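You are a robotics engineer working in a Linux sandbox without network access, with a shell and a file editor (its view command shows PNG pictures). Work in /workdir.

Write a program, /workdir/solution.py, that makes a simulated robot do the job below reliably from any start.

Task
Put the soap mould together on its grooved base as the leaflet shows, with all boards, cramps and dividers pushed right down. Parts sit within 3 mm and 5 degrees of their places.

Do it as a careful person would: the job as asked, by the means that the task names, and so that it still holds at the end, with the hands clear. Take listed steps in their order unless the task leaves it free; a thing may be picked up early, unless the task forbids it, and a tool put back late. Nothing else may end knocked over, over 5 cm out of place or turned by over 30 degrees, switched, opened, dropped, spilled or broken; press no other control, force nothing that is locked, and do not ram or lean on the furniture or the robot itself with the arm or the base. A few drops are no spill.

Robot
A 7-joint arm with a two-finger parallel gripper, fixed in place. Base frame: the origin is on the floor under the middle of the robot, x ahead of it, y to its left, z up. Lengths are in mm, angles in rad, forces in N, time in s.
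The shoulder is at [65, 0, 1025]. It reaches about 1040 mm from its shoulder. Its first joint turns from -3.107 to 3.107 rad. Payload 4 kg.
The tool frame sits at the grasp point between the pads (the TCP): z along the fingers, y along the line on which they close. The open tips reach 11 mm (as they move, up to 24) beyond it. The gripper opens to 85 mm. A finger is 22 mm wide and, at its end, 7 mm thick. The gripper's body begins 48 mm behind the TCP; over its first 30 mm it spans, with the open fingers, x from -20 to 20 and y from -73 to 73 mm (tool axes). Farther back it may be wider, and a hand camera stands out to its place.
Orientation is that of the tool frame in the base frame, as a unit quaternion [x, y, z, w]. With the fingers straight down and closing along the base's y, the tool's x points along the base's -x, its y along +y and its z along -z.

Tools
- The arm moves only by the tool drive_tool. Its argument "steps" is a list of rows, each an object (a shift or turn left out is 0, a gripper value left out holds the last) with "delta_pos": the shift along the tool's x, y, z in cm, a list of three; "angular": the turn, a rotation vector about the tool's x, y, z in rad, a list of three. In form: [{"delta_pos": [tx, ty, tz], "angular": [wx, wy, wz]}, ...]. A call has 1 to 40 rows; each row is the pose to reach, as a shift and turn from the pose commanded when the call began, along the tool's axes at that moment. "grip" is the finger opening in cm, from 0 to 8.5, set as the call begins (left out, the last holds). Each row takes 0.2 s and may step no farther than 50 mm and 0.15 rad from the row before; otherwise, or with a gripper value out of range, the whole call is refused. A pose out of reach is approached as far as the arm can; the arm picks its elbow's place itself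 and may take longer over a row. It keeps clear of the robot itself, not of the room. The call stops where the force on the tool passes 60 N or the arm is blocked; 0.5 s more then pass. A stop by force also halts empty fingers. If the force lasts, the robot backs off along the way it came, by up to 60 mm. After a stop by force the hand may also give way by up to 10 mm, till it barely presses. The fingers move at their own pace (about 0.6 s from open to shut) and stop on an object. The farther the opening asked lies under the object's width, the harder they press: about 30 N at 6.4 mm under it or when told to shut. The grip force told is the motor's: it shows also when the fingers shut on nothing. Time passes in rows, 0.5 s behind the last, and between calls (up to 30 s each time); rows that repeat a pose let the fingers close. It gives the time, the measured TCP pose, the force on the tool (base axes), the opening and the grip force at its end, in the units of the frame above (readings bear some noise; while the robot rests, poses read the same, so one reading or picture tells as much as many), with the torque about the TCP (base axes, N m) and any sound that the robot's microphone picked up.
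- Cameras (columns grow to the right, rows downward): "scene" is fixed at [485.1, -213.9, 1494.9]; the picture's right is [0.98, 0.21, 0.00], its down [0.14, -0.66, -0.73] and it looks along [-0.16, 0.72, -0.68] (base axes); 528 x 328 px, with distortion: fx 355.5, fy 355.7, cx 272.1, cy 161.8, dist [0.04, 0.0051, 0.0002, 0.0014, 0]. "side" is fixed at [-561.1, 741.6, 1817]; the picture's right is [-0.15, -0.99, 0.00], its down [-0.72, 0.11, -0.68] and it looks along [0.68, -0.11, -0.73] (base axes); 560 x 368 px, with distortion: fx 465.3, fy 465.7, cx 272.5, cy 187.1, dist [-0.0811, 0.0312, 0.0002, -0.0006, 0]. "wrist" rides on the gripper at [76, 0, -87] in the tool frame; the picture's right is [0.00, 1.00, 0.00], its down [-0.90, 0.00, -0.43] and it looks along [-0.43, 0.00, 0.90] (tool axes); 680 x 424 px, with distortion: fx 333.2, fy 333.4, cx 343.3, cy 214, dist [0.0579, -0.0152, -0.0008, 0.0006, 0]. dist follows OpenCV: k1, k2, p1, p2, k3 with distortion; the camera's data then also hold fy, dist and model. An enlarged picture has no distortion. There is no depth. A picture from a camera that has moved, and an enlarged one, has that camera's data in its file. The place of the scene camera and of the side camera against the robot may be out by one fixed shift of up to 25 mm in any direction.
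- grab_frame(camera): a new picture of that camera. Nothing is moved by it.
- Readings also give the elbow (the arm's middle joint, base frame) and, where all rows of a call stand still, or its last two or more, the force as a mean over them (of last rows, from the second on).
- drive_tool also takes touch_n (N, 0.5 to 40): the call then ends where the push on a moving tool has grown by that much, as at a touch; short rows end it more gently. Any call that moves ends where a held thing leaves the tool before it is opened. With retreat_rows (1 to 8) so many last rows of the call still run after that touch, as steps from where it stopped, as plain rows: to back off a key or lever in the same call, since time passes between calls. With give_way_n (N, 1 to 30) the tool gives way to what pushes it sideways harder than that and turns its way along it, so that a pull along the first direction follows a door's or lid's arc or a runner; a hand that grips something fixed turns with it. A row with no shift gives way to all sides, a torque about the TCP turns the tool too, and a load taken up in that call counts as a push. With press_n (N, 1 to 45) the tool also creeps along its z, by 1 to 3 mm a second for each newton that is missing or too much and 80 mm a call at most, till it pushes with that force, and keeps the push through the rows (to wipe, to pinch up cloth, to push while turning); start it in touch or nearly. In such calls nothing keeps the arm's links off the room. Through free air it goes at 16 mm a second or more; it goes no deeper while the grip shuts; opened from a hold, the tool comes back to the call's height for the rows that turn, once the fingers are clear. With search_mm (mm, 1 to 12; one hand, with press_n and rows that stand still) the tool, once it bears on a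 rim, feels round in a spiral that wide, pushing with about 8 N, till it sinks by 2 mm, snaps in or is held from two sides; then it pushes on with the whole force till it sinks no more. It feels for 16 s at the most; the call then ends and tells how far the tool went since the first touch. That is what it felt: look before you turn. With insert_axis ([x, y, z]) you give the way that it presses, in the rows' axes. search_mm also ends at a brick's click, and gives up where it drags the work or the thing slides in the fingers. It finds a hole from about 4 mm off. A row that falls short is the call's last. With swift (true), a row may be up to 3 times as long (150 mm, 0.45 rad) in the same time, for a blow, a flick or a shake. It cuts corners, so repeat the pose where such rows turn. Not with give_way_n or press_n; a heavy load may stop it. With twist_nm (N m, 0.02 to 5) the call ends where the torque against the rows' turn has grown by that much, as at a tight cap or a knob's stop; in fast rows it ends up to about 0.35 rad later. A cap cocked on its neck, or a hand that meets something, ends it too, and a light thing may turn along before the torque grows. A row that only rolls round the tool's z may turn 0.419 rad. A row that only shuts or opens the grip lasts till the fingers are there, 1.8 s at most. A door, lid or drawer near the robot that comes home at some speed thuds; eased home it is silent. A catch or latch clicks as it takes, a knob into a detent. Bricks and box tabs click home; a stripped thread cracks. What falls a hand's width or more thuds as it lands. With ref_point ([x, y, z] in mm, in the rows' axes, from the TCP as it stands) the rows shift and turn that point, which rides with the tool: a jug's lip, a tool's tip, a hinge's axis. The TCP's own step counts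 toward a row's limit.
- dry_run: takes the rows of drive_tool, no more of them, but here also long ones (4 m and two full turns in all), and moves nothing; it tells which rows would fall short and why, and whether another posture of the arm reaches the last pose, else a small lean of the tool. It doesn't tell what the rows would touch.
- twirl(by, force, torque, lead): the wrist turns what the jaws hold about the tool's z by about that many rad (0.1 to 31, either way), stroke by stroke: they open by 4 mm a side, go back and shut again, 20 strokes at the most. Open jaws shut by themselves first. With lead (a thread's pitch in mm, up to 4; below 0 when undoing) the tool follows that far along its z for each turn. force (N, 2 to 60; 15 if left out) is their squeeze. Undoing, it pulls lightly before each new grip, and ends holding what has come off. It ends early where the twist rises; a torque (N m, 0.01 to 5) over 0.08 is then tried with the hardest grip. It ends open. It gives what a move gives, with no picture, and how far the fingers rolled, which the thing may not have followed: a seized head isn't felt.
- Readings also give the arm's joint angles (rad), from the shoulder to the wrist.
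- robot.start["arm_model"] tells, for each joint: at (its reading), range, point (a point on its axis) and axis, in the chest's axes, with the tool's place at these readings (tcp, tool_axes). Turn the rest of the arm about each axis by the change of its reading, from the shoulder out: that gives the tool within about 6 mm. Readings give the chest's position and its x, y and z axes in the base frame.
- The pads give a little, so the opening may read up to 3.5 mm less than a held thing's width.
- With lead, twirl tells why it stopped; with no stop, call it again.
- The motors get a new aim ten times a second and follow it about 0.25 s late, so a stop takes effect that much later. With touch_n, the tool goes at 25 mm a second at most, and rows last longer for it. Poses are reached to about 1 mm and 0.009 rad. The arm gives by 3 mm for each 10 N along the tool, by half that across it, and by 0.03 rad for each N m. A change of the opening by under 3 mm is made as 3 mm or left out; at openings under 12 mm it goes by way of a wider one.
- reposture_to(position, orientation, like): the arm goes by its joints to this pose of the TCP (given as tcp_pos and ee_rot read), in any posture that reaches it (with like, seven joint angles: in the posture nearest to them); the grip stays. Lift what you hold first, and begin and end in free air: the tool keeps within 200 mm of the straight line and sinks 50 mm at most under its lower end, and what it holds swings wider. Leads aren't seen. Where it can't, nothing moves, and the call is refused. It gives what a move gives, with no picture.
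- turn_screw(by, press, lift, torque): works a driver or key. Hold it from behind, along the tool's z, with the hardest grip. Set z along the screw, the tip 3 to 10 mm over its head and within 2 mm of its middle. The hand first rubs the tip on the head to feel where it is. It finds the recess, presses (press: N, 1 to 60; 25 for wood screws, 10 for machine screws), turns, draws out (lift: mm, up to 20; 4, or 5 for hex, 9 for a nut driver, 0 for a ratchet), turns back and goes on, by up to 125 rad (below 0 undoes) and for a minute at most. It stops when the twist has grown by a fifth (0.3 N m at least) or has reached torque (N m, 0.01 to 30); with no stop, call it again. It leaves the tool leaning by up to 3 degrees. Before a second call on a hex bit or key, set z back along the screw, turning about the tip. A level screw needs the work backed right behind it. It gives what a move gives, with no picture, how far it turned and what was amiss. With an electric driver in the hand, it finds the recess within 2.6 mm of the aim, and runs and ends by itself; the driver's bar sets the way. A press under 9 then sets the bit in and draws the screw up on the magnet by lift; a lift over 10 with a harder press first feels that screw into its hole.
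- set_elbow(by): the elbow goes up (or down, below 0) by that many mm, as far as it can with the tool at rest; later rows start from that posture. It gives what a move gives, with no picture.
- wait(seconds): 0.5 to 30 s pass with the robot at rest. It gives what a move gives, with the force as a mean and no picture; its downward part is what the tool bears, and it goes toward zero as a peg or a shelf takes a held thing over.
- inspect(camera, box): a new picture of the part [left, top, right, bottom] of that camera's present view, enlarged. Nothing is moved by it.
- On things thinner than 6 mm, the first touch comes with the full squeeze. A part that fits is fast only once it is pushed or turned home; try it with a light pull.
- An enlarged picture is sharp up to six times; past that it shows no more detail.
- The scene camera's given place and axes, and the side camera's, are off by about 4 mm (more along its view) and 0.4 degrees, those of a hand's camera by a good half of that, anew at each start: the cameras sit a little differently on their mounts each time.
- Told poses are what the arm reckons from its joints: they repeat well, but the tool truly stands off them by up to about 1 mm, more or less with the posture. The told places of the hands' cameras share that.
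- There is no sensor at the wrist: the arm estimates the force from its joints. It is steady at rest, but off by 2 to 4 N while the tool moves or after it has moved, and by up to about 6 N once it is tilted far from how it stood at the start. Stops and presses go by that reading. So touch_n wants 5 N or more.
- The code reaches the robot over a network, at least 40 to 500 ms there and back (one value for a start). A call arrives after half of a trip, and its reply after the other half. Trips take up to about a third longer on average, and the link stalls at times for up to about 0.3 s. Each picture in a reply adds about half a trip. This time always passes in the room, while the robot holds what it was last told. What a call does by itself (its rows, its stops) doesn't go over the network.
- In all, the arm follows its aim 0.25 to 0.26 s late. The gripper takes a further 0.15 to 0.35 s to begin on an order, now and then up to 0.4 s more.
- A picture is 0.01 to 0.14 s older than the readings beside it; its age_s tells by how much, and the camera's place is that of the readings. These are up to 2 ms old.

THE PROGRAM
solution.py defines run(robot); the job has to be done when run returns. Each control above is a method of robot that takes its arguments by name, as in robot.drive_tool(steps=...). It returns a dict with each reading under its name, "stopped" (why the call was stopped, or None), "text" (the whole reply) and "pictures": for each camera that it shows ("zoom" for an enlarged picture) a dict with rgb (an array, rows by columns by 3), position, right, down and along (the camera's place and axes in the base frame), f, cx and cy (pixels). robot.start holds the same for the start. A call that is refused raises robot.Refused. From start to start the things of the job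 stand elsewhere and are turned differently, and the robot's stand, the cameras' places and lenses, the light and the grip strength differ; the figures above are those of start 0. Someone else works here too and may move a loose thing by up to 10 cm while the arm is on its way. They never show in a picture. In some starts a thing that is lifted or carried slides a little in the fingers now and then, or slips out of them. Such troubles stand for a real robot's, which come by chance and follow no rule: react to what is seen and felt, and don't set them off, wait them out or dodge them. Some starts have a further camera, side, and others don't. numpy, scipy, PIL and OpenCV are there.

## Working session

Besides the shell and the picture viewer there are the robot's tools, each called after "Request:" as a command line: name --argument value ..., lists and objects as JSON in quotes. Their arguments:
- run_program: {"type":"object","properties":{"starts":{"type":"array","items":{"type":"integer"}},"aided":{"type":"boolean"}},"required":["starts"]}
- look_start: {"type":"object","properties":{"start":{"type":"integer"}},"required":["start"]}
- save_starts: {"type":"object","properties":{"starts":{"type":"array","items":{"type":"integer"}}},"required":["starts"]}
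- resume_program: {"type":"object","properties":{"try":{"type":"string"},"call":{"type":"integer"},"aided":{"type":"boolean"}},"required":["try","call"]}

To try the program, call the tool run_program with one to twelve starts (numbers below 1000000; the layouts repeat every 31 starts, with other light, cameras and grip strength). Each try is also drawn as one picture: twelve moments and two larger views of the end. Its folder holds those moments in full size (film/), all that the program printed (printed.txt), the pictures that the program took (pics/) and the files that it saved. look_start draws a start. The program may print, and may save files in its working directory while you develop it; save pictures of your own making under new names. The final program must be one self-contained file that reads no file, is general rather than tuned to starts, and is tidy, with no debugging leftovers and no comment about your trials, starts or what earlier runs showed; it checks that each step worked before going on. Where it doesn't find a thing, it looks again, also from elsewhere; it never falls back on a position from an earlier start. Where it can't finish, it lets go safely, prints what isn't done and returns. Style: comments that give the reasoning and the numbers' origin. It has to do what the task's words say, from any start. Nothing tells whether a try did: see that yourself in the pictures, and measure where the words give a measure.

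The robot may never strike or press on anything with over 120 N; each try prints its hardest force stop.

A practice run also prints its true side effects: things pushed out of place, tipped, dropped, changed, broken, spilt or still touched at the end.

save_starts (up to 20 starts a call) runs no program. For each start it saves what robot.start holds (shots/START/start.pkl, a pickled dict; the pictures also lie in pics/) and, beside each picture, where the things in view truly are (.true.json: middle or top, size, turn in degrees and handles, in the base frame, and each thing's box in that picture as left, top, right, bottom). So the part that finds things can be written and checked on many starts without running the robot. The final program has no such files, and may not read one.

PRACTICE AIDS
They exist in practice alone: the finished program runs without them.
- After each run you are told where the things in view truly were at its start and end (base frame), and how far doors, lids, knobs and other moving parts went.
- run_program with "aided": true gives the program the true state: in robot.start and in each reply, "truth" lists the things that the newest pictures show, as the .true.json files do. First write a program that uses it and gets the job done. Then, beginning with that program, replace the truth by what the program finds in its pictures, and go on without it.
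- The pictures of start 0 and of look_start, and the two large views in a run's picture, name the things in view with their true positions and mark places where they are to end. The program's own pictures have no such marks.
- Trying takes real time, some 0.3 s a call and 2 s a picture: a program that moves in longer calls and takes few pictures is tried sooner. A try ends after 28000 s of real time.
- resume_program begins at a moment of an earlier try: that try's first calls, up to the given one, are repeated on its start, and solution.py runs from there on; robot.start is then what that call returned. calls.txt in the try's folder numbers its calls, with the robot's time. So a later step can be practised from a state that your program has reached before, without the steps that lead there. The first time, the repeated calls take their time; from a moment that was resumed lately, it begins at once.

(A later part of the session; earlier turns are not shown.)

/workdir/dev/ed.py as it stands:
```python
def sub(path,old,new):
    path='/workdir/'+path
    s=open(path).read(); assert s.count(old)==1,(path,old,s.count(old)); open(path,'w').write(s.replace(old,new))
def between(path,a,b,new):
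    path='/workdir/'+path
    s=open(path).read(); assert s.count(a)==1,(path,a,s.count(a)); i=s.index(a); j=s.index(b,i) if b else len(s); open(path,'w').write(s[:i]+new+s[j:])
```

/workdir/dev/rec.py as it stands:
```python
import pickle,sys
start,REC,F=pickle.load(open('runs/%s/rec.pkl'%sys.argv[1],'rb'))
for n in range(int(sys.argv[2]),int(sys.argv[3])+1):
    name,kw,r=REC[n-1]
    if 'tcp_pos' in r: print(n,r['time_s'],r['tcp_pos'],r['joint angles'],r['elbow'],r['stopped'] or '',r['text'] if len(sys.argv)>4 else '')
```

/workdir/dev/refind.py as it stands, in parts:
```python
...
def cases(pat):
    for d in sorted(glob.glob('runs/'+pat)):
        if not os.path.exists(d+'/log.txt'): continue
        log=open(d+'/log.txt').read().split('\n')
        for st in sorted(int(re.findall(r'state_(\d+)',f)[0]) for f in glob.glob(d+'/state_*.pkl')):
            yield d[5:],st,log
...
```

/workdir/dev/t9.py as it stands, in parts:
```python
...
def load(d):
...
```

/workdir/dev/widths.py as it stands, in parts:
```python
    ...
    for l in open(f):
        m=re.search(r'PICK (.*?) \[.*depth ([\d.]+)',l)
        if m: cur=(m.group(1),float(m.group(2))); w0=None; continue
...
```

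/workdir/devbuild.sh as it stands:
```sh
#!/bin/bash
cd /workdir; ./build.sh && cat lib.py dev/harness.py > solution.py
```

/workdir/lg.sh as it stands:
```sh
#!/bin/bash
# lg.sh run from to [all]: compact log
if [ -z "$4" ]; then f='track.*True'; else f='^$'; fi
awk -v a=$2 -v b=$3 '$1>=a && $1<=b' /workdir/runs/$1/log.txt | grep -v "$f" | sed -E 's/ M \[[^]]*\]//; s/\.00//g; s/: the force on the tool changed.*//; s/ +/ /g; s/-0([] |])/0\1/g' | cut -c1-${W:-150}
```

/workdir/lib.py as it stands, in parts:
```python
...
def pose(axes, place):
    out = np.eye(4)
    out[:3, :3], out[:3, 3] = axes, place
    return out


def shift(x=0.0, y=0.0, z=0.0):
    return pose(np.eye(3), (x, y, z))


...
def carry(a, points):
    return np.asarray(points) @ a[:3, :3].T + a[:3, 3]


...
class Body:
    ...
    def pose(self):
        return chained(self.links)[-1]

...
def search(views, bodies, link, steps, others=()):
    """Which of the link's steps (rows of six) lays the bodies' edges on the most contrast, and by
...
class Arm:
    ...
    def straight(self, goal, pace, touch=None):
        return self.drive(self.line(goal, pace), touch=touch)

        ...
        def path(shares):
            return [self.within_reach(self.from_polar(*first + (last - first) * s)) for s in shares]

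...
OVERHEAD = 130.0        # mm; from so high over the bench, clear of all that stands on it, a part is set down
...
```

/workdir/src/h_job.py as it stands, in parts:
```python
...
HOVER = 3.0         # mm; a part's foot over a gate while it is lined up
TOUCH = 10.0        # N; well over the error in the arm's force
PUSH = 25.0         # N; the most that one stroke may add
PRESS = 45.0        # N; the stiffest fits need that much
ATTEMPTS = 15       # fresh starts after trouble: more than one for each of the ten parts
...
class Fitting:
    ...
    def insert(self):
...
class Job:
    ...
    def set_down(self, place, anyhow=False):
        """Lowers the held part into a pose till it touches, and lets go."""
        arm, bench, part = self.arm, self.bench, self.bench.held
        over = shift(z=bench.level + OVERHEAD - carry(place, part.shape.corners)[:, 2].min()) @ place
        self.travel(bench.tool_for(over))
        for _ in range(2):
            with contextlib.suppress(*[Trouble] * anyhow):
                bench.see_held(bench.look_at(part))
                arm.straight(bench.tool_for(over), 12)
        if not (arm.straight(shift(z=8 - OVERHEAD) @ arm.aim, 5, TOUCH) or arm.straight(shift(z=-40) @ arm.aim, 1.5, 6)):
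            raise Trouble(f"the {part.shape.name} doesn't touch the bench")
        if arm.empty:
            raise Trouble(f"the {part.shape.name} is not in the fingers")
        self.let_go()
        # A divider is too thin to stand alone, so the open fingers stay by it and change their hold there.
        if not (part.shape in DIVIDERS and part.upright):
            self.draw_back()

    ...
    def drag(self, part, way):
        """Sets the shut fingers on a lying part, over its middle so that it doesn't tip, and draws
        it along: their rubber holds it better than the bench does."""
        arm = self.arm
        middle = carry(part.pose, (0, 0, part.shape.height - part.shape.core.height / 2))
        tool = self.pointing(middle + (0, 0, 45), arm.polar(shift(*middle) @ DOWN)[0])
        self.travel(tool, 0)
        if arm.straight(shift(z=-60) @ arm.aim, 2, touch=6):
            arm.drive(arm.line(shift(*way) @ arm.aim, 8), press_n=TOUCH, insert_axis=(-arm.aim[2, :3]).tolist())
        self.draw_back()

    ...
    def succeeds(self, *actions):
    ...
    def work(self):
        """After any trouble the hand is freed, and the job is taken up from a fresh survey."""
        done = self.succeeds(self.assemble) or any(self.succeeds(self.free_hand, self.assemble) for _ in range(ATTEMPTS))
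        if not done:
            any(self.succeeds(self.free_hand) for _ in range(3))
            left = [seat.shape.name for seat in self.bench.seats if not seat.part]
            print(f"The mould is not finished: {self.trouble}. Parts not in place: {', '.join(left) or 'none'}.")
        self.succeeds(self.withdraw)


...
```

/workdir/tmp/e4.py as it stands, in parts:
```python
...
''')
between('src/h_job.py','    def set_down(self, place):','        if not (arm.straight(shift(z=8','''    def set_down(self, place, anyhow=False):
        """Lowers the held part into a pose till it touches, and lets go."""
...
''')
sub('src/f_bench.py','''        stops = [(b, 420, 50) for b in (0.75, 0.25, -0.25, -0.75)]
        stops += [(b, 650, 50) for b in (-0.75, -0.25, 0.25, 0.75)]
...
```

View /workdir/tmp/a.png

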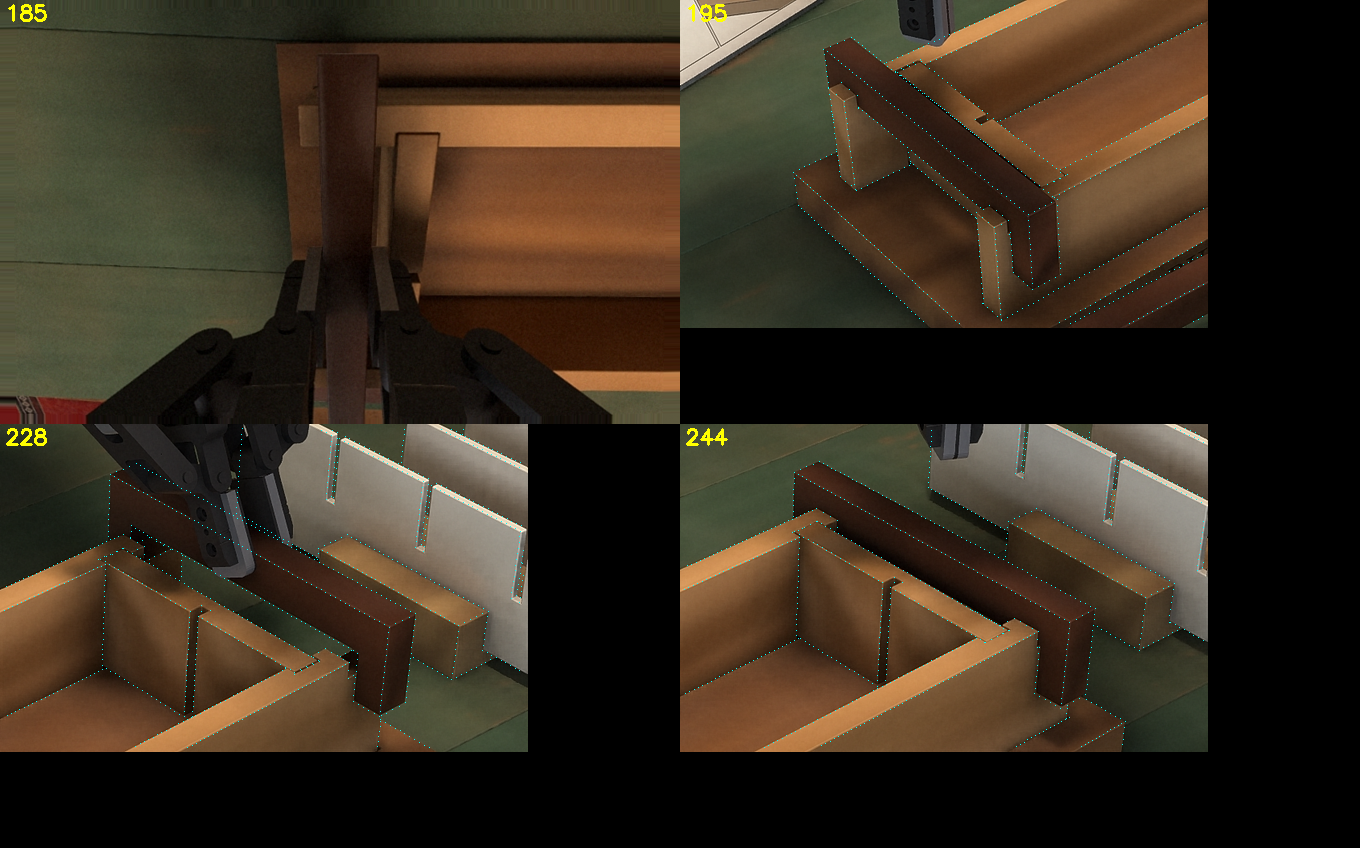

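```bash
cd /workdir && cat > tmp/e.py <<'EOF'
import sys; sys.path.insert(0,'/workdir/dev')
from ed import *
F='src/f_bench.py'; H='src/h_job.py'
sub(H,'''        if not (arm.straight(shift(z=8 - OVERHEAD) @ arm.aim, 5, TOUCH) or arm.straight(shift(z=-40) @ arm.aim, 1.5, 6)):
''','''        if not (arm.straight(shift(z=8 - OVERHEAD) @ arm.aim, 5, TOUCH)
                or arm.straight(shift(z=-40) @ arm.aim, 1.5, GENTLE)):
''')
sub(H,'''2, touch=6):''','''2, GENTLE):''')
sub(H,'''TOUCH = 10.0        # N; well over the error in the arm's force
''','''GENTLE = 6.0        # N; the lightest touch that stands out from the error in the arm's force
TOUCH = 10.0        # N; one that is well over that error
''')
sub(H,'''        done = self.succeeds(self.assemble) or any(self.succeeds(self.free_hand, self.assemble) for _ in range(ATTEMPTS))
        if not done:
''','''        again = (self.succeeds(self.free_hand, self.assemble) for _ in range(ATTEMPTS))
        if not (self.succeeds(self.assemble) or any(again)):
''')
EOF
python3 tmp/e.py && ./devbuild.sh && df -h /workdir | tail -1 && du -sh runs
```

```text
/dev/vda        252G   14G   68G  17% /
13G	runs
```

Request:
run_program --starts '[142,143,144,145,146,147,148,149,150,151,152,153]'

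```text
start 142: the program ran to its end; ended at 584 s after 521 calls; force stops 0; side effects: none; picture: runs/044_start142/film.png
truly, at the start (base frame, mm): grooved mould base middle [496.0, 498.0, 760.0], turned -38.0 degrees; long mould side middle [325.0, 645.0, 780.0], turned 48.0 degrees; short mould end middle [140.0, 638.0, 777.0], turned 133.0 degrees; dark wooden cramp middle [456.0, 284.0, 771.0], turned 42.0 degrees; long mould side middle [264.0, 670.0, 780.0], turned 51.0 degrees; short mould end middle [165.0, 747.0, 777.0], turned -44.0 degrees; dark wooden cramp middle [328.0, 451.0, 771.0], turned -134.0 degrees; long white divider middle [639.0, 305.0, 792.0], turned 46.0 degrees; short white divider middle [672.0, 274.0, 792.0], turned -44.0 degrees; short white divider middle [705.0, 243.0, 792.0], turned -44.0 degrees; short white divider middle [737.0, 212.0, 792.0], turned -44.0 degrees
truly, at the end (base frame, mm): grooved mould base middle [496.0, 499.0, 760.0], turned -38.0 degrees; long mould side middle [533.0, 548.0, 795.0], turned 142.0 degrees; short mould end middle [593.0, 424.0, 799.0], turned 142.0 degrees; dark wooden cramp middle [379.0, 589.0, 816.0], turned -38.0 degrees; long mould side middle [458.0, 450.0, 795.0], turned -38.0 degrees; short mould end middle [398.0, 574.0, 799.0], turned -38.0 degrees; dark wooden cramp middle [612.0, 409.0, 816.0], turned 142.0 degrees; long white divider middle [495.0, 499.0, 806.0], turned -38.0 degrees; short white divider middle [448.0, 535.0, 806.0], turned -37.0 degrees; short white divider middle [495.0, 499.0, 806.0], turned -38.0 degrees; short white divider middle [542.0, 463.0, 806.0], turned -38.0 degrees; divider holder middle [688.0, 259.0, 764.0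], turned -44.0 degrees
real 871 s ['454:divider@49', '475:divider@49']

start 143: the program ran to its end; ended at 1464 s after 731 calls; force stops 0; side effects: none; picture: runs/044_start143/film.png
truly, at the start (base frame, mm): grooved mould base middle [653.0, 120.0, 752.0], turned -88.0 degrees; long mould side middle [588.0, 345.0, 772.0], turned 1.0 degrees; short mould end middle [414.0, 459.0, 769.0], turned 176.0 degrees; dark wooden cramp middle [440.0, 90.0, 763.0], turned -167.0 degrees; long mould side middle [623.0, 406.0, 772.0], turned 3.0 degrees; short mould end middle [605.0, 504.0, 769.0], turned 115.0 degrees; dark wooden cramp middle [487.0, 188.0, 763.0], turned -176.0 degrees; long white divider middle [633.0, -122.0, 784.0], turned 6.0 degrees; short white divider middle [638.0, -167.0, 784.0], turned -84.0 degrees; short white divider middle [642.0, -212.0, 784.0], turned -84.0 degrees; short white divider middle [647.0, -256.0, 784.0], turned -84.0 degrees; divider holder middle [640.0, -189.0, 756.0], turned -84.0 degrees
truly, at the end (base frame, mm): grooved mould base middle [653.0, 120.0, 752.0], turned -88.0 degrees; long mould side middle [715.0, 122.0, 787.0], turned 92.0 degrees; short mould end middle [650.0, 243.0, 791.0], turned -88.0 degrees; dark wooden cramp middle [649.0, 267.0, 808.0], turned -88.0 degrees; long mould side middle [591.0, 118.0, 787.0], turned -88.0 degrees; short mould end middle [657.0, -3.0, 791.0], turned 92.0 degrees; dark wooden cramp middle [34.0, 213.0, 54.0], turned -156.0 degrees; long white divider middle [633.0, -122.0, 784.0], turned 6.0 degrees; short white divider middle [638.0, -167.0, 784.0], turned -84.0 degrees; short white divider middle [642.0, -212.0, 784.0], turned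 -84.0 degrees; short white divider middle [647.0, -256.0, 784.0], turned -84.0 degrees
The mould is not finished: a cramp is not to be found. Parts not in place: cramp, long divider, short divider, short divider, short divider.
real 1575 s ['117:row 7: held thing left tool; commanded p', '157:down0', '183:down2', '242:row 10: held thing left tool; commanded ', '314:drag', '356:down0', '357:row 30: held thing left tool; commanded ', '397:a cramp is not to be found', '435:a cramp is not to be found', '473:a cramp is not to be found', '498:fingers met something beside cramp', '538:a cramp is not to be found', '576:a cramp is not to be found', '600:fingers met something beside cramp', '642:arm falls short', '644:arm falls short', '646:arm falls short', '648:arm falls short', '689:a cramp is not to be found', '727:a cramp is not to be found']

start 144: the program ran to its end; ended at 447 s after 419 calls; force stops 0; side effects: none; picture: runs/044_start144/film.png
truly, at the start (base frame, mm): grooved mould base middle [319.0, 541.0, 749.0], turned -37.0 degrees; long mould side middle [103.0, 626.0, 769.0], turned 48.0 degrees; short mould end middle [63.0, 849.0, 766.0], turned -51.0 degrees; dark wooden cramp middle [273.0, 328.0, 760.0], turned -119.0 degrees; long mould side middle [62.0, 670.0, 769.0], turned 57.0 degrees; short mould end middle [-61.0, 691.0, 766.0], turned 147.0 degrees; dark wooden cramp middle [150.0, 487.0, 760.0], turned 40.0 degrees; long white divider middle [482.0, 309.0, 781.0], turned 73.0 degrees; short white divider middle [525.0, 295.0, 781.0], turned -17.0 degrees; short white divider middle [568.0, 282.0, 781.0], turned -17.0 degrees; short white divider middle [611.0, 269.0, 781.0], turned -17.0 degrees; divider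 holder middle [547.0, 289.0, 753.0], turned -17.0 degrees
truly, at the end (base frame, mm): grooved mould base middle [319.0, 541.0, 749.0], turned -37.0 degrees; long mould side middle [281.0, 491.0, 784.0], turned -37.0 degrees; short mould end middle [220.0, 615.0, 788.0], turned -37.0 degrees; dark wooden cramp middle [200.0, 629.0, 806.0], turned 143.0 degrees; long mould side middle [355.0, 591.0, 784.0], turned 143.0 degrees; short mould end middle [417.0, 468.0, 788.0], turned 143.0 degrees; dark wooden cramp middle [436.0, 454.0, 805.0], turned -36.0 degrees; long white divider middle [318.0, 542.0, 795.0], turned 143.0 degrees; short white divider middle [318.0, 542.0, 796.0], turned -37.0 degrees; short white divider middle [365.0, 507.0, 795.0], turned -37.0 degrees; short white divider middle [270.0, 577.0, 796.0], turned 143.0 degrees; divider holder middle [546.0, 289.0, 753.0], turned -17.0 degrees; leaflet middle [551.0, 713.0, 871.0], turned -55.0 degrees
real 654 s

start 145: the program ran to its end; ended at 472 s after 478 calls; force stops 0; side effects: none; picture: runs/044_start145/film.png
truly, at the start (base frame, mm): grooved mould base middle [520.0, 460.0, 744.0], turned 134.0 degrees; long mould side middle [289.0, 540.0, 764.0], turned 45.0 degrees; short mould end middle [158.0, 568.0, 761.0], turned 118.0 degrees; dark wooden cramp middle [389.0, 180.0, 755.0], turned 40.0 degrees; long mould side middle [285.0, 596.0, 764.0], turned 42.0 degrees; short mould end middle [302.0, 777.0, 761.0], turned -19.0 degrees; dark wooden cramp middle [345.0, 350.0, 755.0], turned 148.0 degrees; long white divider middle [640.0, 240.0, 776.0], turned 48.0 degrees; short white divider middle [673.0, 210.0, 776.0], turned -42.0 degrees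; short white divider middle [707.0, 180.0, 776.0], turned -42.0 degrees; short white divider middle [741.0, 150.0, 776.0], turned -42.0 degrees; divider holder middle [690.0, 195.0, 748.0], turned -42.0 degrees
truly, at the end (base frame, mm): grooved mould base middle [520.0, 460.0, 744.0], turned 134.0 degrees; long mould side middle [564.0, 504.0, 779.0], turned 134.0 degrees; short mould end middle [606.0, 373.0, 783.0], turned 134.0 degrees; dark wooden cramp middle [622.0, 355.0, 800.0], turned 134.0 degrees; long mould side middle [476.0, 417.0, 779.0], turned -46.0 degrees; short mould end middle [435.0, 549.0, 783.0], turned -46.0 degrees; dark wooden cramp middle [417.0, 566.0, 800.0], turned 134.0 degrees; long white divider middle [521.0, 461.0, 790.0], turned -46.0 degrees; short white divider middle [562.0, 418.0, 790.0], turned -46.0 degrees; short white divider middle [521.0, 461.0, 790.0], turned -46.0 degrees; short white divider middle [480.0, 503.0, 790.0], turned -46.0 degrees; divider holder middle [690.0, 195.0, 748.0], turned -42.0 degrees; leaflet middle [759.0, 540.0, 866.0], turned -54.0 degrees
real 713 s ['351:divider@49']

start 146: the program ran to its end; ended at 514 s after 480 calls; force stops 0; side effects: none; picture: runs/044_start146/film.png
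truly, at the start (base frame, mm): grooved mould base middle [417.0, 486.0, 750.0], turned -36.0 degrees; long mould side middle [220.0, 615.0, 771.0], turned 50.0 degrees; short mould end middle [67.0, 619.0, 767.0], turned -1.0 degrees; dark wooden cramp middle [438.0, 285.0, 761.0], turned 57.0 degrees; long mould side middle [209.0, 662.0, 771.0], turned 52.0 degrees; short mould end middle [118.0, 729.0, 767.0], turned -142.0 degrees; dark wooden cramp middle [278.0, 382.0, 761.0], turned -139.0 degrees; long white divider middle [678.0, 348.0, 782.0], turned 33.0 degrees; short white divider middle [702.0, 310.0, 782.0], turned -57.0 degrees; short white divider middle [726.0, 272.0, 782.0], turned -57.0 degrees; short white divider middle [751.0, 234.0, 782.0], turned -57.0 degrees
truly, at the end (base frame, mm): grooved mould base middle [417.0, 486.0, 750.0], turned -36.0 degrees; long mould side middle [382.0, 436.0, 786.0], turned -36.0 degrees; short mould end middle [318.0, 558.0, 789.0], turned -36.0 degrees; dark wooden cramp middle [538.0, 401.0, 807.0], turned 144.0 degrees; long mould side middle [454.0, 537.0, 785.0], turned 144.0 degrees; short mould end middle [518.0, 415.0, 789.0], turned 144.0 degrees; dark wooden cramp middle [298.0, 572.0, 807.0], turned 144.0 degrees; long white divider middle [418.0, 487.0, 797.0], turned 144.0 degrees; short white divider middle [370.0, 521.0, 797.0], turned -35.0 degrees; short white divider middle [418.0, 487.0, 797.0], turned -36.0 degrees; short white divider middle [466.0, 452.0, 797.0], turned -36.0 degrees; divider holder middle [714.0, 291.0, 754.0], turned -57.0 degrees
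real 757 s

start 147: the program ran to its end; ended at 622 s after 486 calls; force stops 0; side effects: none; picture: runs/044_start147/film.png
truly, at the start (base frame, mm): grooved mould base middle [419.0, 379.0, 755.0], turned -53.0 degrees; long mould side middle [281.0, 546.0, 775.0], turned 39.0 degrees; short mould end middle [98.0, 593.0, 772.0], turned -49.0 degrees; dark wooden cramp middle [416.0, 142.0, 766.0], turned 42.0 degrees; long mould side middle [257.0, 626.0, 775.0], turned 38.0 degrees; short mould end middle [166.0, 738.0, 772.0], turned 10.0 degrees; dark wooden cramp middle [299.0, 214.0, 766.0], turned 43.0 degrees; long white divider middle [630.0, 171.0, 787.0], turned 36.0 degrees; short white divider middle [657.0, 134.0, 787.0], turned -54.0 degrees; short white divider middle [683.0, 98.0, 787.0], turned -54.0 degrees; short white divider middle [710.0, 62.0, 787.0], turned -54.0 degrees
truly, at the end (base frame, mm): grooved mould base middle [420.0, 379.0, 755.0], turned -53.0 degrees; long mould side middle [469.0, 417.0, 790.0], turned 127.0 degrees; short mould end middle [493.0, 282.0, 794.0], turned 127.0 degrees; dark wooden cramp middle [331.0, 497.0, 811.0], turned 127.0 degrees; long mould side middle [370.0, 342.0, 790.0], turned -53.0 degrees; short mould end middle [346.0, 479.0, 794.0], turned -53.0 degrees; dark wooden cramp middle [508.0, 262.0, 811.0], turned -53.0 degrees; long white divider middle [419.0, 381.0, 801.0], turned -53.0 degrees; short white divider middle [455.0, 334.0, 801.0], turned -53.0 degrees; short white divider middle [419.0, 381.0, 801.0], turned -54.0 degrees; short white divider middle [384.0, 428.0, 801.0], turned -53.0 degrees; divider holder middle [670.0, 116.0, 759.0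], turned -54.0 degrees
real 858 s

start 148: the program ran to its end; ended at 570 s after 480 calls; force stops 0; side effects: none; picture: runs/044_start148/film.png
truly, at the start (base frame, mm): grooved mould base middle [593.0, 86.0, 745.0], turned -88.0 degrees; long mould side middle [633.0, 298.0, 765.0], turned 0.0 degrees; short mould end middle [412.0, 515.0, 762.0], turned 58.0 degrees; dark wooden cramp middle [424.0, -58.0, 756.0], turned -33.0 degrees; long mould side middle [517.0, 358.0, 765.0], turned 4.0 degrees; short mould end middle [526.0, 503.0, 762.0], turned 44.0 degrees; dark wooden cramp middle [436.0, 224.0, 756.0], turned 6.0 degrees; long white divider middle [519.0, -186.0, 777.0], turned -11.0 degrees; short white divider middle [510.0, -230.0, 777.0], turned -101.0 degrees; short white divider middle [501.0, -274.0, 777.0], turned -101.0 degrees; short white divider middle [493.0, -318.0, 777.0], turned -101.0 degrees; divider holder middle [506.0, -252.0, 749.0], turned -101.0 degrees; leaflet middle [846.0, 65.0, 867.0], turned -88.0 degrees
truly, at the end (base frame, mm): grooved mould base middle [593.0, 86.0, 745.0], turned -88.0 degrees; long mould side middle [655.0, 88.0, 780.0], turned 92.0 degrees; short mould end middle [589.0, 209.0, 784.0], turned -88.0 degrees; dark wooden cramp middle [587.0, 232.0, 802.0], turned 92.0 degrees; long mould side middle [531.0, 83.0, 780.0], turned -88.0 degrees; short mould end middle [599.0, -37.0, 784.0], turned 92.0 degrees; dark wooden cramp middle [599.0, -61.0, 801.0], turned 92.0 degrees; long white divider middle [594.0, 86.0, 791.0], turned -88.0 degrees; short white divider middle [594.0, 86.0, 791.0], turned -88.0 degrees; short white divider middle [591.0, 145.0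, 791.0], turned -87.0 degrees; short white divider middle [596.0, 27.0, 791.0], turned -88.0 degrees; divider holder middle [506.0, -252.0, 749.0], turned -101.0 degrees; leaflet middle [846.0, 65.0, 867.0], turned -88.0 degrees
real 788 s

start 149: the program ran to its end; ended at 525 s after 478 calls; force stops 0; side effects: none; picture: runs/044_start149/film.png
truly, at the start (base frame, mm): grooved mould base middle [416.0, 463.0, 742.0], turned -39.0 degrees; long mould side middle [258.0, 603.0, 763.0], turned 48.0 degrees; short mould end middle [90.0, 681.0, 759.0], turned 56.0 degrees; dark wooden cramp middle [410.0, 276.0, 753.0], turned 52.0 degrees; long mould side middle [199.0, 601.0, 763.0], turned 51.0 degrees; short mould end middle [204.0, 759.0, 759.0], turned -37.0 degrees; dark wooden cramp middle [217.0, 376.0, 753.0], turned 58.0 degrees; long white divider middle [569.0, 246.0, 774.0], turned 64.0 degrees; short white divider middle [610.0, 226.0, 774.0], turned -26.0 degrees; short white divider middle [650.0, 206.0, 774.0], turned -26.0 degrees; short white divider middle [690.0, 186.0, 774.0], turned -26.0 degrees
truly, at the end (base frame, mm): grooved mould base middle [416.0, 462.0, 742.0], turned -39.0 degrees; long mould side middle [378.0, 414.0, 777.0], turned -39.0 degrees; short mould end middle [321.0, 539.0, 781.0], turned -39.0 degrees; dark wooden cramp middle [302.0, 554.0, 799.0], turned 141.0 degrees; long mould side middle [455.0, 511.0, 778.0], turned 141.0 degrees; short mould end middle [513.0, 385.0, 781.0], turned 141.0 degrees; dark wooden cramp middle [531.0, 370.0, 799.0], turned 141.0 degrees; long white divider middle [417.0, 462.0, 789.0], turned -39.0 degrees; short white divider middle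 [463.0, 426.0, 789.0], turned -39.0 degrees; short white divider middle [417.0, 462.0, 789.0], turned 141.0 degrees; short white divider middle [371.0, 500.0, 789.0], turned -39.0 degrees; divider holder middle [630.0, 216.0, 746.0], turned -26.0 degrees
real 754 s ['51:ng side@15']

start 150: the program ran to its end; ended at 507 s after 424 calls; force stops 0; side effects: none; picture: runs/044_start150/film.png
truly, at the start (base frame, mm): grooved mould base middle [556.0, 137.0, 757.0], turned -82.0 degrees; long mould side middle [544.0, 360.0, 777.0], turned 5.0 degrees; short mould end middle [392.0, 430.0, 774.0], turned -86.0 degrees; dark wooden cramp middle [404.0, -5.0, 768.0], turned 16.0 degrees; long mould side middle [525.0, 411.0, 777.0], turned 6.0 degrees; short mould end middle [415.0, 525.0, 774.0], turned 160.0 degrees; dark wooden cramp middle [380.0, 185.0, 768.0], turned 5.0 degrees; long white divider middle [527.0, -161.0, 789.0], turned -16.0 degrees; short white divider middle [515.0, -205.0, 789.0], turned -106.0 degrees; short white divider middle [503.0, -248.0, 789.0], turned -106.0 degrees; short white divider middle [491.0, -291.0, 789.0], turned -106.0 degrees
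truly, at the end (base frame, mm): grooved mould base middle [556.0, 137.0, 757.0], turned -82.0 degrees; long mould side middle [617.0, 146.0, 792.0], turned 98.0 degrees; short mould end middle [538.0, 259.0, 796.0], turned -82.0 degrees; dark wooden cramp middle [535.0, 282.0, 813.0], turned -82.0 degrees; long mould side middle [494.0, 128.0, 792.0], turned -82.0 degrees; short mould end middle [573.0, 15.0, 796.0], turned 98.0 degrees; dark wooden cramp middle [577.0, -9.0, 813.0], turned 98.0 degrees; long white divider middle [556.0, 137.0, 803.0], turned -82.0 degrees; short white divider middle [564.0, 79.0, 803.0], turned -82.0 degrees; short white divider middle [556.0, 138.0, 803.0], turned -82.0 degrees; short white divider middle [547.0, 196.0, 803.0], turned -83.0 degrees; divider holder middle [509.0, -226.0, 761.0], turned -106.0 degrees
real 724 s

start 151: the program ran to its end; ended at 482 s after 498 calls; force stops 0; side effects: none; picture: runs/044_start151/film.png
truly, at the start (base frame, mm): grooved mould base middle [472.0, 495.0, 745.0], turned -41.0 degrees; long mould side middle [260.0, 623.0, 765.0], turned 47.0 degrees; short mould end middle [46.0, 598.0, 761.0], turned 55.0 degrees; dark wooden cramp middle [466.0, 262.0, 756.0], turned -139.0 degrees; long mould side middle [208.0, 630.0, 765.0], turned 45.0 degrees; short mould end middle [144.0, 718.0, 761.0], turned -57.0 degrees; dark wooden cramp middle [288.0, 438.0, 756.0], turned 12.0 degrees; long white divider middle [647.0, 302.0, 777.0], turned 69.0 degrees; short white divider middle [689.0, 286.0, 777.0], turned -21.0 degrees; short white divider middle [731.0, 270.0, 777.0], turned -21.0 degrees; short white divider middle [773.0, 254.0, 777.0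], turned -21.0 degrees
truly, at the end (base frame, mm): grooved mould base middle [472.0, 495.0, 745.0], turned -41.0 degrees; long mould side middle [432.0, 448.0, 780.0], turned -41.0 degrees; short mould end middle [381.0, 576.0, 783.0], turned -41.0 degrees; dark wooden cramp middle [362.0, 592.0, 801.0], turned -41.0 degrees; long mould side middle [514.0, 542.0, 780.0], turned 139.0 degrees; short mould end middle [566.0, 414.0, 783.0], turned 139.0 degrees; dark wooden cramp middle [583.0, 398.0, 801.0], turned -41.0 degrees; long white divider middle [473.0, 495.0, 791.0], turned 139.0 degrees; short white divider middle [473.0, 496.0, 791.0], turned 139.0 degrees; short white divider middle [428.0, 534.0, 791.0], turned -42.0 degrees; short white divider middle [518.0, 457.0, 791.0], turned -41.0 degrees; divider holder middle [709.0, 279.0, 749.0], turned -21.0 degrees; leaflet middle [654.0, 676.0, 867.0], turned -48.0 degrees
real 720 s ['60:ng side@15', '97:ng side@15']

start 152: the program ran to its end; ended at 1025 s after 678 calls; force stops 0; side effects: none; picture: runs/044_start152/film.png
truly, at the start (base frame, mm): grooved mould base middle [430.0, 532.0, 754.0], turned -51.0 degrees; long mould side middle [240.0, 657.0, 774.0], turned 42.0 degrees; short mould end middle [139.0, 689.0, 771.0], turned -46.0 degrees; dark wooden cramp middle [319.0, 383.0, 765.0], turned 7.0 degrees; long mould side middle [157.0, 656.0, 774.0], turned 42.0 degrees; short mould end middle [116.0, 794.0, 771.0], turned -8.0 degrees; dark wooden cramp middle [190.0, 497.0, 765.0], turned 159.0 degrees; long white divider middle [565.0, 309.0, 786.0], turned 63.0 degrees; short white divider middle [605.0, 289.0, 786.0], turned -27.0 degrees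; short white divider middle [645.0, 269.0, 786.0], turned -27.0 degrees; short white divider middle [685.0, 248.0, 786.0], turned -27.0 degrees
truly, at the end (base frame, mm): grooved mould base middle [430.0, 532.0, 754.0], turned -51.0 degrees; long mould side middle [382.0, 493.0, 789.0], turned -51.0 degrees; short mould end middle [509.0, 438.0, 793.0], turned 129.0 degrees; dark wooden cramp middle [523.0, 419.0, 810.0], turned -51.0 degrees; long mould side middle [479.0, 572.0, 789.0], turned 129.0 degrees; short mould end middle [353.0, 628.0, 793.0], turned -51.0 degrees; dark wooden cramp middle [338.0, 647.0, 810.0], turned -51.0 degrees; long white divider middle [430.0, 534.0, 800.0], turned 129.0 degrees; short white divider middle [392.0, 579.0, 800.0], turned 129.0 degrees; short white divider middle [430.0, 534.0, 800.0], turned 129.0 degrees; short white divider middle [467.0, 488.0, 800.0], turned -51.0 degrees; divider holder middle [625.0, 279.0, 758.0], turned -27.0 degrees; leaflet middle [624.0, 688.0, 876.0], turned -43.0 degrees
real 1155 s ['80:row 14: held thing left tool; commanded ', '127:down0', '154:down2', '254:row 8: held thing left tool; commanded p', '370:down0', '395:down2', '580:divider@69']

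start 153: the program ran to its end; ended at 494 s after 444 calls; force stops 0; side effects: none; picture: runs/044_start153/film.png
truly, at the start (base frame, mm): grooved mould base middle [434.0, 493.0, 747.0], turned -37.0 degrees; long mould side middle [223.0, 616.0, 767.0], turned 46.0 degrees; short mould end middle [60.0, 652.0, 763.0], turned -163.0 degrees; dark wooden cramp middle [358.0, 265.0, 758.0], turned 49.0 degrees; long mould side middle [216.0, 665.0, 767.0], turned 47.0 degrees; short mould end middle [118.0, 705.0, 763.0], turned 67.0 degrees; dark wooden cramp middle [249.0, 462.0, 758.0], turned 46.0 degrees; long white divider middle [571.0, 286.0, 779.0], turned 41.0 degrees; short white divider middle [600.0, 252.0, 779.0], turned -49.0 degrees; short white divider middle [630.0, 218.0, 779.0], turned -49.0 degrees; short white divider middle [660.0, 184.0, 779.0], turned -49.0 degrees
truly, at the end (base frame, mm): grooved mould base middle [434.0, 494.0, 747.0], turned -37.0 degrees; long mould side middle [472.0, 543.0, 782.0], turned 143.0 degrees; short mould end middle [532.0, 420.0, 785.0], turned 143.0 degrees; dark wooden cramp middle [552.0, 406.0, 803.0], turned 143.0 degrees; long mould side middle [397.0, 444.0, 782.0], turned -37.0 degrees; short mould end middle [336.0, 567.0, 785.0], turned -37.0 degrees; dark wooden cramp middle [316.0, 582.0, 803.0], turned -37.0 degrees; long white divider middle [434.0, 494.0, 793.0], turned -37.0 degrees; short white divider middle [434.0, 494.0, 793.0], turned -37.0 degrees; short white divider middle [481.0, 458.0, 793.0], turned -37.0 degrees; short white divider middle [387.0, 529.0, 793.0], turned -37.0 degrees; divider holder middle [616.0, 235.0, 751.0], turned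 -49.0 degrees
real 716 s
```

```bash
cd /workdir && W=230 ./lg.sh 044_start143 236 360 | grep -E "SURVEY|TROUBLE|PICK|DRAG|SETDOWN|EXAM"; W=160 ./lg.sh 044_start143 350 360 all; python3 dev/rec.py 044_start143 353 358 | cut -c1-330; W=200 ./lg.sh 044_start143 470 660 | grep -E "TROUBLE|PICK|DRAG|SETDOWN|EXAM"; python3 - <<'EOF'
import pickle,numpy as np,cv2,sys
sys.path.insert(0,'.')
from lib import *
bare,corner,cs,sh=pickle.load(open('runs/044_start143/ground.pkl','rb'))
im=cv2.resize((bare.T*120).astype(np.uint8),None,fx=5,fy=5,interpolation=0); im=cv2.cvtColor(im,cv2.COLOR_GRAY2BGR)
px=lambda p:tuple(np.rint((np.array(p)[:2]-corner)/2).astype(int).tolist())
for c in cs: cv2.polylines(im,[cv2.convexHull(np.array([px(p) for p in c]))],True,(0,200,255))
s,R,F=pickle.load(open('runs/044_start143/rec.pkl','rb'))
cv2.circle(im,px(sh),5,(255,0,0),-1)
for n in (242,357):
    prev=[x[2] for x in R[:n-1] if 'tcp_pos' in x[2]][-1]; P=pose(Rotation.from_quat(prev['ee_rot']).as_matrix(),prev['tcp_pos'])
    for st in R[n-1][1]['steps']: cv2.circle(im,px(carry(P,np.array(st['delta_pos'])*10)),2,(0,255,0),-1)
    cv2.circle(im,px(R[n-1][2]['tcp_pos']),5,(0,0,255),1)
a=cv2.imread('runs/044_start143/film.png'); 
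cv2.imwrite('tmp/a.png',np.hstack([im[::-1][100:700,:600],a[:600,:1280]]))
EOF
```

```text
 242 393.0 TROUBLE the arm stopped (stopped in row 10: the held thing left the tool; the commanded pose is now the measured one)
 268 438.3 EXAMINE cramp True [518.2 195.5 748.0] up [-0. 1. -0.01] miss None
 268 438.3 SURVEY level 739.9 mount [-0.90 -0.18 -3.63|0 1 -2] [('base', [653.0, 120.0, 740.0], 92), ('long divider', [633.0, -122.0, 748.0], -174), ('cramp', [440.0, 90.0, 740.0], 104), ('short divider', [642.0, -211.0, 748.0], 6
 268 438.3 PICK cramp [439.9 90.3 739.9] x 5 pitch 0 depth 15 roll 0
 314 490.1 DRAG [518.6 195.2 748.1] [-36.8 186.4 0.0]
 343 551.5 EXAMINE cramp True [481.9 380.8 748.0] up [-0.01 -1. 0.01] miss None
 343 551.5 SURVEY level 740.1 mount [-0.90 -0.18 -3.63|0 1 -2] [('base', [653.0, 120.0, 740.0], 92), ('long divider', [633.0, -122.0, 748.0], -174), ('short divider', [638.0, -167.0, 748.0], -174), ('short divider', [642.0, -211.0
 343 551.5 PICK cramp [460.4 376.0 747.8] x 22.83333333333333 pitch 0.78 depth 13.0 roll 0
 356 573.0 SETDOWN [518.1 382.3 824.6] up [1.0 0.0 -0.0] polar [0.7 558.4 817.9 -2.3 -0.0 -0.8 0.0]
 357 580.3 TROUBLE the arm stopped (stopped in row 30: the held thing left the tool; the commanded pose is now the measured one)
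 350 567.0 track cramp True 0.67/23 0.66/29 [0.13 0.21 -0.90|10 3 1] top[0.15 0.79 -0.06|0 0 -1]
 351 570.3 drive [-0.89 0.15 31.56|1 8 -1]x8 {'touch_n': 10.0} F [0.0 2.2 0.8] w 30.8 
 353 570.3 track cramp True 0.67/25 0.67/26 [-0.15 -0.19 0.27|-8 -4 -4] top[0.01 0.77 -0.06|0 0 -1]
 354 573.0 drive [0 0 0|0 0 0]x4 {'grip': 0.0} F [-0.1 2.0 2.2] w 20.0 
 356 573.0 track cramp held True 0.72/22 0.64/25 [-0.49 0.17 0.08|0 -2 2] 
 356 573.0 SETDOWN [518.1 382.3 824.6] up [1.0 0.0 -0.0] polar [0.7 558.4 817.9 -2.3 -0.0 -0.8 0.0]
 357 580.3 drive [120.95 -7.99 -144.09|-971 -345 2324]x39 F [-0.5 1.8 0.3] w 0.0 stopped in row 30: the held thing left the tool; the command thud
 357 580.3 TROUBLE the arm stopped (stopped in row 30: the held thing left the tool; the commanded pose is now the measured one)
 357 580.3 CAUGHT Trouble the arm stopped (stopped in row 30: the held thing left the tool; the commanded pose is now the measured one)
 358 581.7 drive [0 0 0|0 0 0]x3 F [-0.3 1.8 0.2] w 0.0 thud
 359 583.6 drive [0 0 -45|0 0 0]x6 F [-0.6 2.7 -0.1] w 0.0 
 360 585.4 drive [-0.05 -0.19 -48.20|0 0 0]x5 F [0.1 2.6 0.7] w 0.0 
354 573.0 [491.4, 390.1, 765.8] [0.037, 1.077, -0.524, 1.623, -0.702, 0.538, 2.117] [428.8, 6.9, 1226.9]  
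357 580.3 [489.5, 379.9, 951.6] [0.867, 0.702, 0.293, 1.161, -0.199, 1.302, -0.106] [241.0, 205.1, 1344.9] stopped in row 30: the held thing left the tool; the commanded pose is now the measured one 
358 581.7 [489.6, 379.9, 951.6] [0.867, 0.703, 0.293, 1.161, -0.201, 1.302, -0.106] [241.0, 205.1, 1344.9]  
 473 827.8 TROUBLE a cramp is not to be found
 492 879.8 PICK cramp [729.0 184.1 739.8] x 20 pitch 0.65 depth 15 roll 0.12
 498 895.1 TROUBLE the fingers met something beside the cramp
 538 970.4 TROUBLE a cramp is not to be found
 576 1065.8 TROUBLE a cramp is not to be found
 594 1122.0 PICK cramp [733.6 39.5 739.9] x 40 pitch 0 depth 15 roll 0
 600 1138.3 TROUBLE the fingers met something beside the cramp
 640 1213.3 PICK cramp [-287.2 655.3 740.0] x 5 pitch 0 depth 15 roll 0.06
 642 1250.7 TROUBLE the arm falls short
 644 1253.2 TROUBLE the arm falls short
 646 1256.9 TROUBLE the arm falls short
 648 1259.4 TROUBLE the arm falls short
```

View /workdir/tmp/a.png

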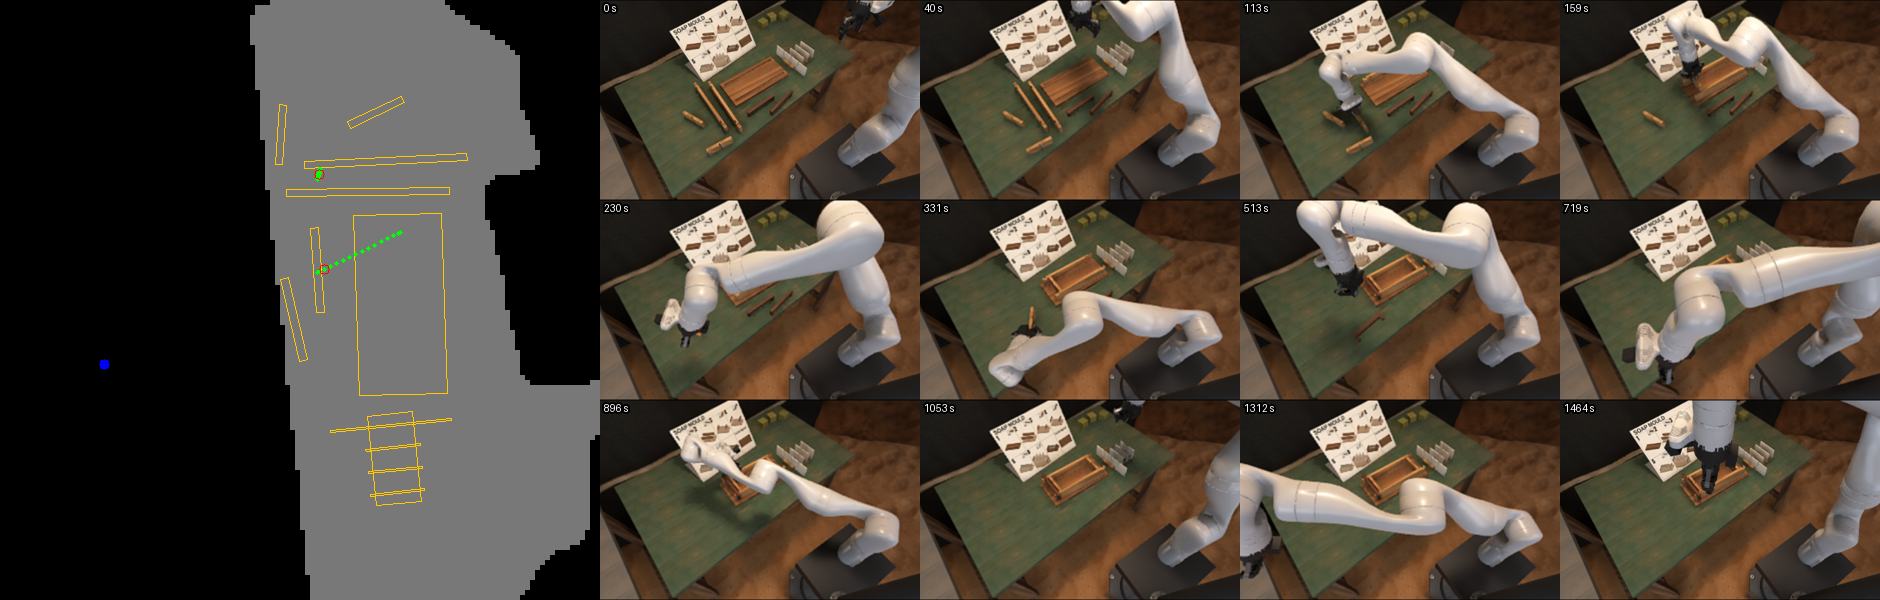

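```bash
cd /workdir && cat > dev/slips2.py <<'EOF'
import glob,pickle,sys,re,os,numpy as np
sys.path.insert(0,'.')
from lib import *
for d in sorted(sum((glob.glob('runs/'+p) for p in sys.argv[1:]),[])):
    if not os.path.exists(d+'/rec.pkl') or not os.path.exists(d+'/ground.pkl'): continue
    s,R,F=pickle.load(open(d+'/rec.pkl','rb')); bare,corner,cs,sh=pickle.load(open(d+'/ground.pkl','rb'))
    room=10*ndimage.distance_transform_edt(bare); lev=cs[0][:,2].min()
    L=open(d+'/log.txt').read().split('\n'); name=''
    for i,l in enumerate(L):
        m=re.search(r'PICK (.*?) \[',l)
        if m: name=m.group(1); mode='put'
        if 'SETDOWN' in l: mode='turn'
        if 'TROUBLE' in l and 'left the tool' in l:
            n=int(l[:4]); p=np.array(R[n-1][2]['tcp_pos']); c=np.rint((p[:2]-corner)/10).astype(int)
            where=None
            for k in L[i+1:]:
                m=re.search(r'EXAMINE %s True \[(.*?)\]'%name,k)
                if m: where=np.array(m.group(1).split(),float); break
                if 'PICK' in k:
                    m=re.search(r'PICK %s \[(.*?)\]'%name,k); where=np.array(m.group(1).split(),float) if m else None; break
            print(d[5:].replace('start',''),n,name[-7:],mode,re.search(r'row (\d+)',l).group(1),'h %.0f edge %.0f'%(p[2]-lev,room[c[0],c[1]]),'flew %.0f'%np.linalg.norm((where-p)[:2]) if where is not None else 'LOST',end=' | ')
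EOF
python3 dev/slips2.py '036_*' '040_*' '041_*' '042_*' '043_*' '044_*'
```

```text
036_15 840 divider put 2 h 30 edge 120 flew 56 | 036_15 877 divider put 4 h 41 edge 149 flew 25 | 036_6 640 divider turn 5 h 98 edge 182 flew 23 | 036_6 760 divider turn 4 h 53 edge 130 LOST | 040_105 118 ort end put 6 h 147 edge 210 flew 13 | 040_110 201 cramp put 11 h 183 edge 110 flew 53 | 040_110 242 cramp turn 4 h 65 edge 50 flew 22 | 041_110 189 cramp put 8 h 167 edge 100 flew 7 | 041_115 285 cramp turn 7 h 137 edge 71 flew 26 | 041_115 326 cramp turn 8 h 193 edge 78 flew 35 | 041_116 142 ort end put 9 h 170 edge 184 flew 45 | 041_116 584 cramp turn 31 h 242 edge 170 flew 85 | 041_116 624 cramp turn 4 h 65 edge 248 flew 24 | 041_116 665 cramp turn 39 h 238 edge 198 flew 53 | 041_118 98 ort end put 19 h 170 edge 233 flew 39 | 041_118 128 ort end put 10 h 170 edge 226 flew 9 | 041_118 363 cramp turn 39 h 213 edge 198 flew 24 | 041_118 478 cramp turn 35 h 193 edge 208 flew 146 | 042_121 145 ng side put 27 h 118 edge 219 flew 84 | 042_121 192 ng side turn 10 h 277 edge 170 flew 97 | 042_121 292 ng side put 7 h 143 edge 113 flew 33 | 042_121 619 divider put 9 h 206 edge 241 flew 1 | 042_122 35 ng side put 7 h 148 edge 219 flew 82 | 042_123 374 divider put 3 h 37 edge 150 flew 13 | 042_123 416 divider turn 4 h 71 edge 160 LOST | 042_125 102 ort end put 6 h 113 edge 184 flew 35 | 042_125 736 divider put 6 h 164 edge 166 flew 5 | 042_125 767 divider put 6 h 149 edge 158 flew 5 | 043_130 157 cramp put 7 h 147 edge 40 flew 18 | 043_131 455 divider put 11 h 202 edge 194 flew 76 | 043_132 172 cramp put 11 h 170 edge 120 flew 4 | 043_132 317 cramp turn 28 h 243 edge 149 flew 137 | 043_132 384 cramp turn 34 h 243 edge 156 flew 412 | 043_138 77 ng side put 7 h 161 edge 198 flew 34 | 043_138 165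 ort end put 6 h 113 edge 241 flew 5 | 043_138 223 cramp put 14 h 171 edge 99 flew 195 | 043_138 298 cramp put 6 h 117 edge 85 flew 13 | 043_138 511 divider put 7 h 169 edge 197 flew 2 | 044_143 117 ort end put 7 h 156 edge 238 flew 34 | 044_143 242 cramp put 10 h 171 edge 108 flew 19 | 044_143 357 cramp turn 30 h 212 edge 117 flew 309 | 044_152 80 ng side put 14 h 189 edge 166 flew 52 | 044_152 254 ort end put 8 h 166 edge 214 flew 8 | 
```

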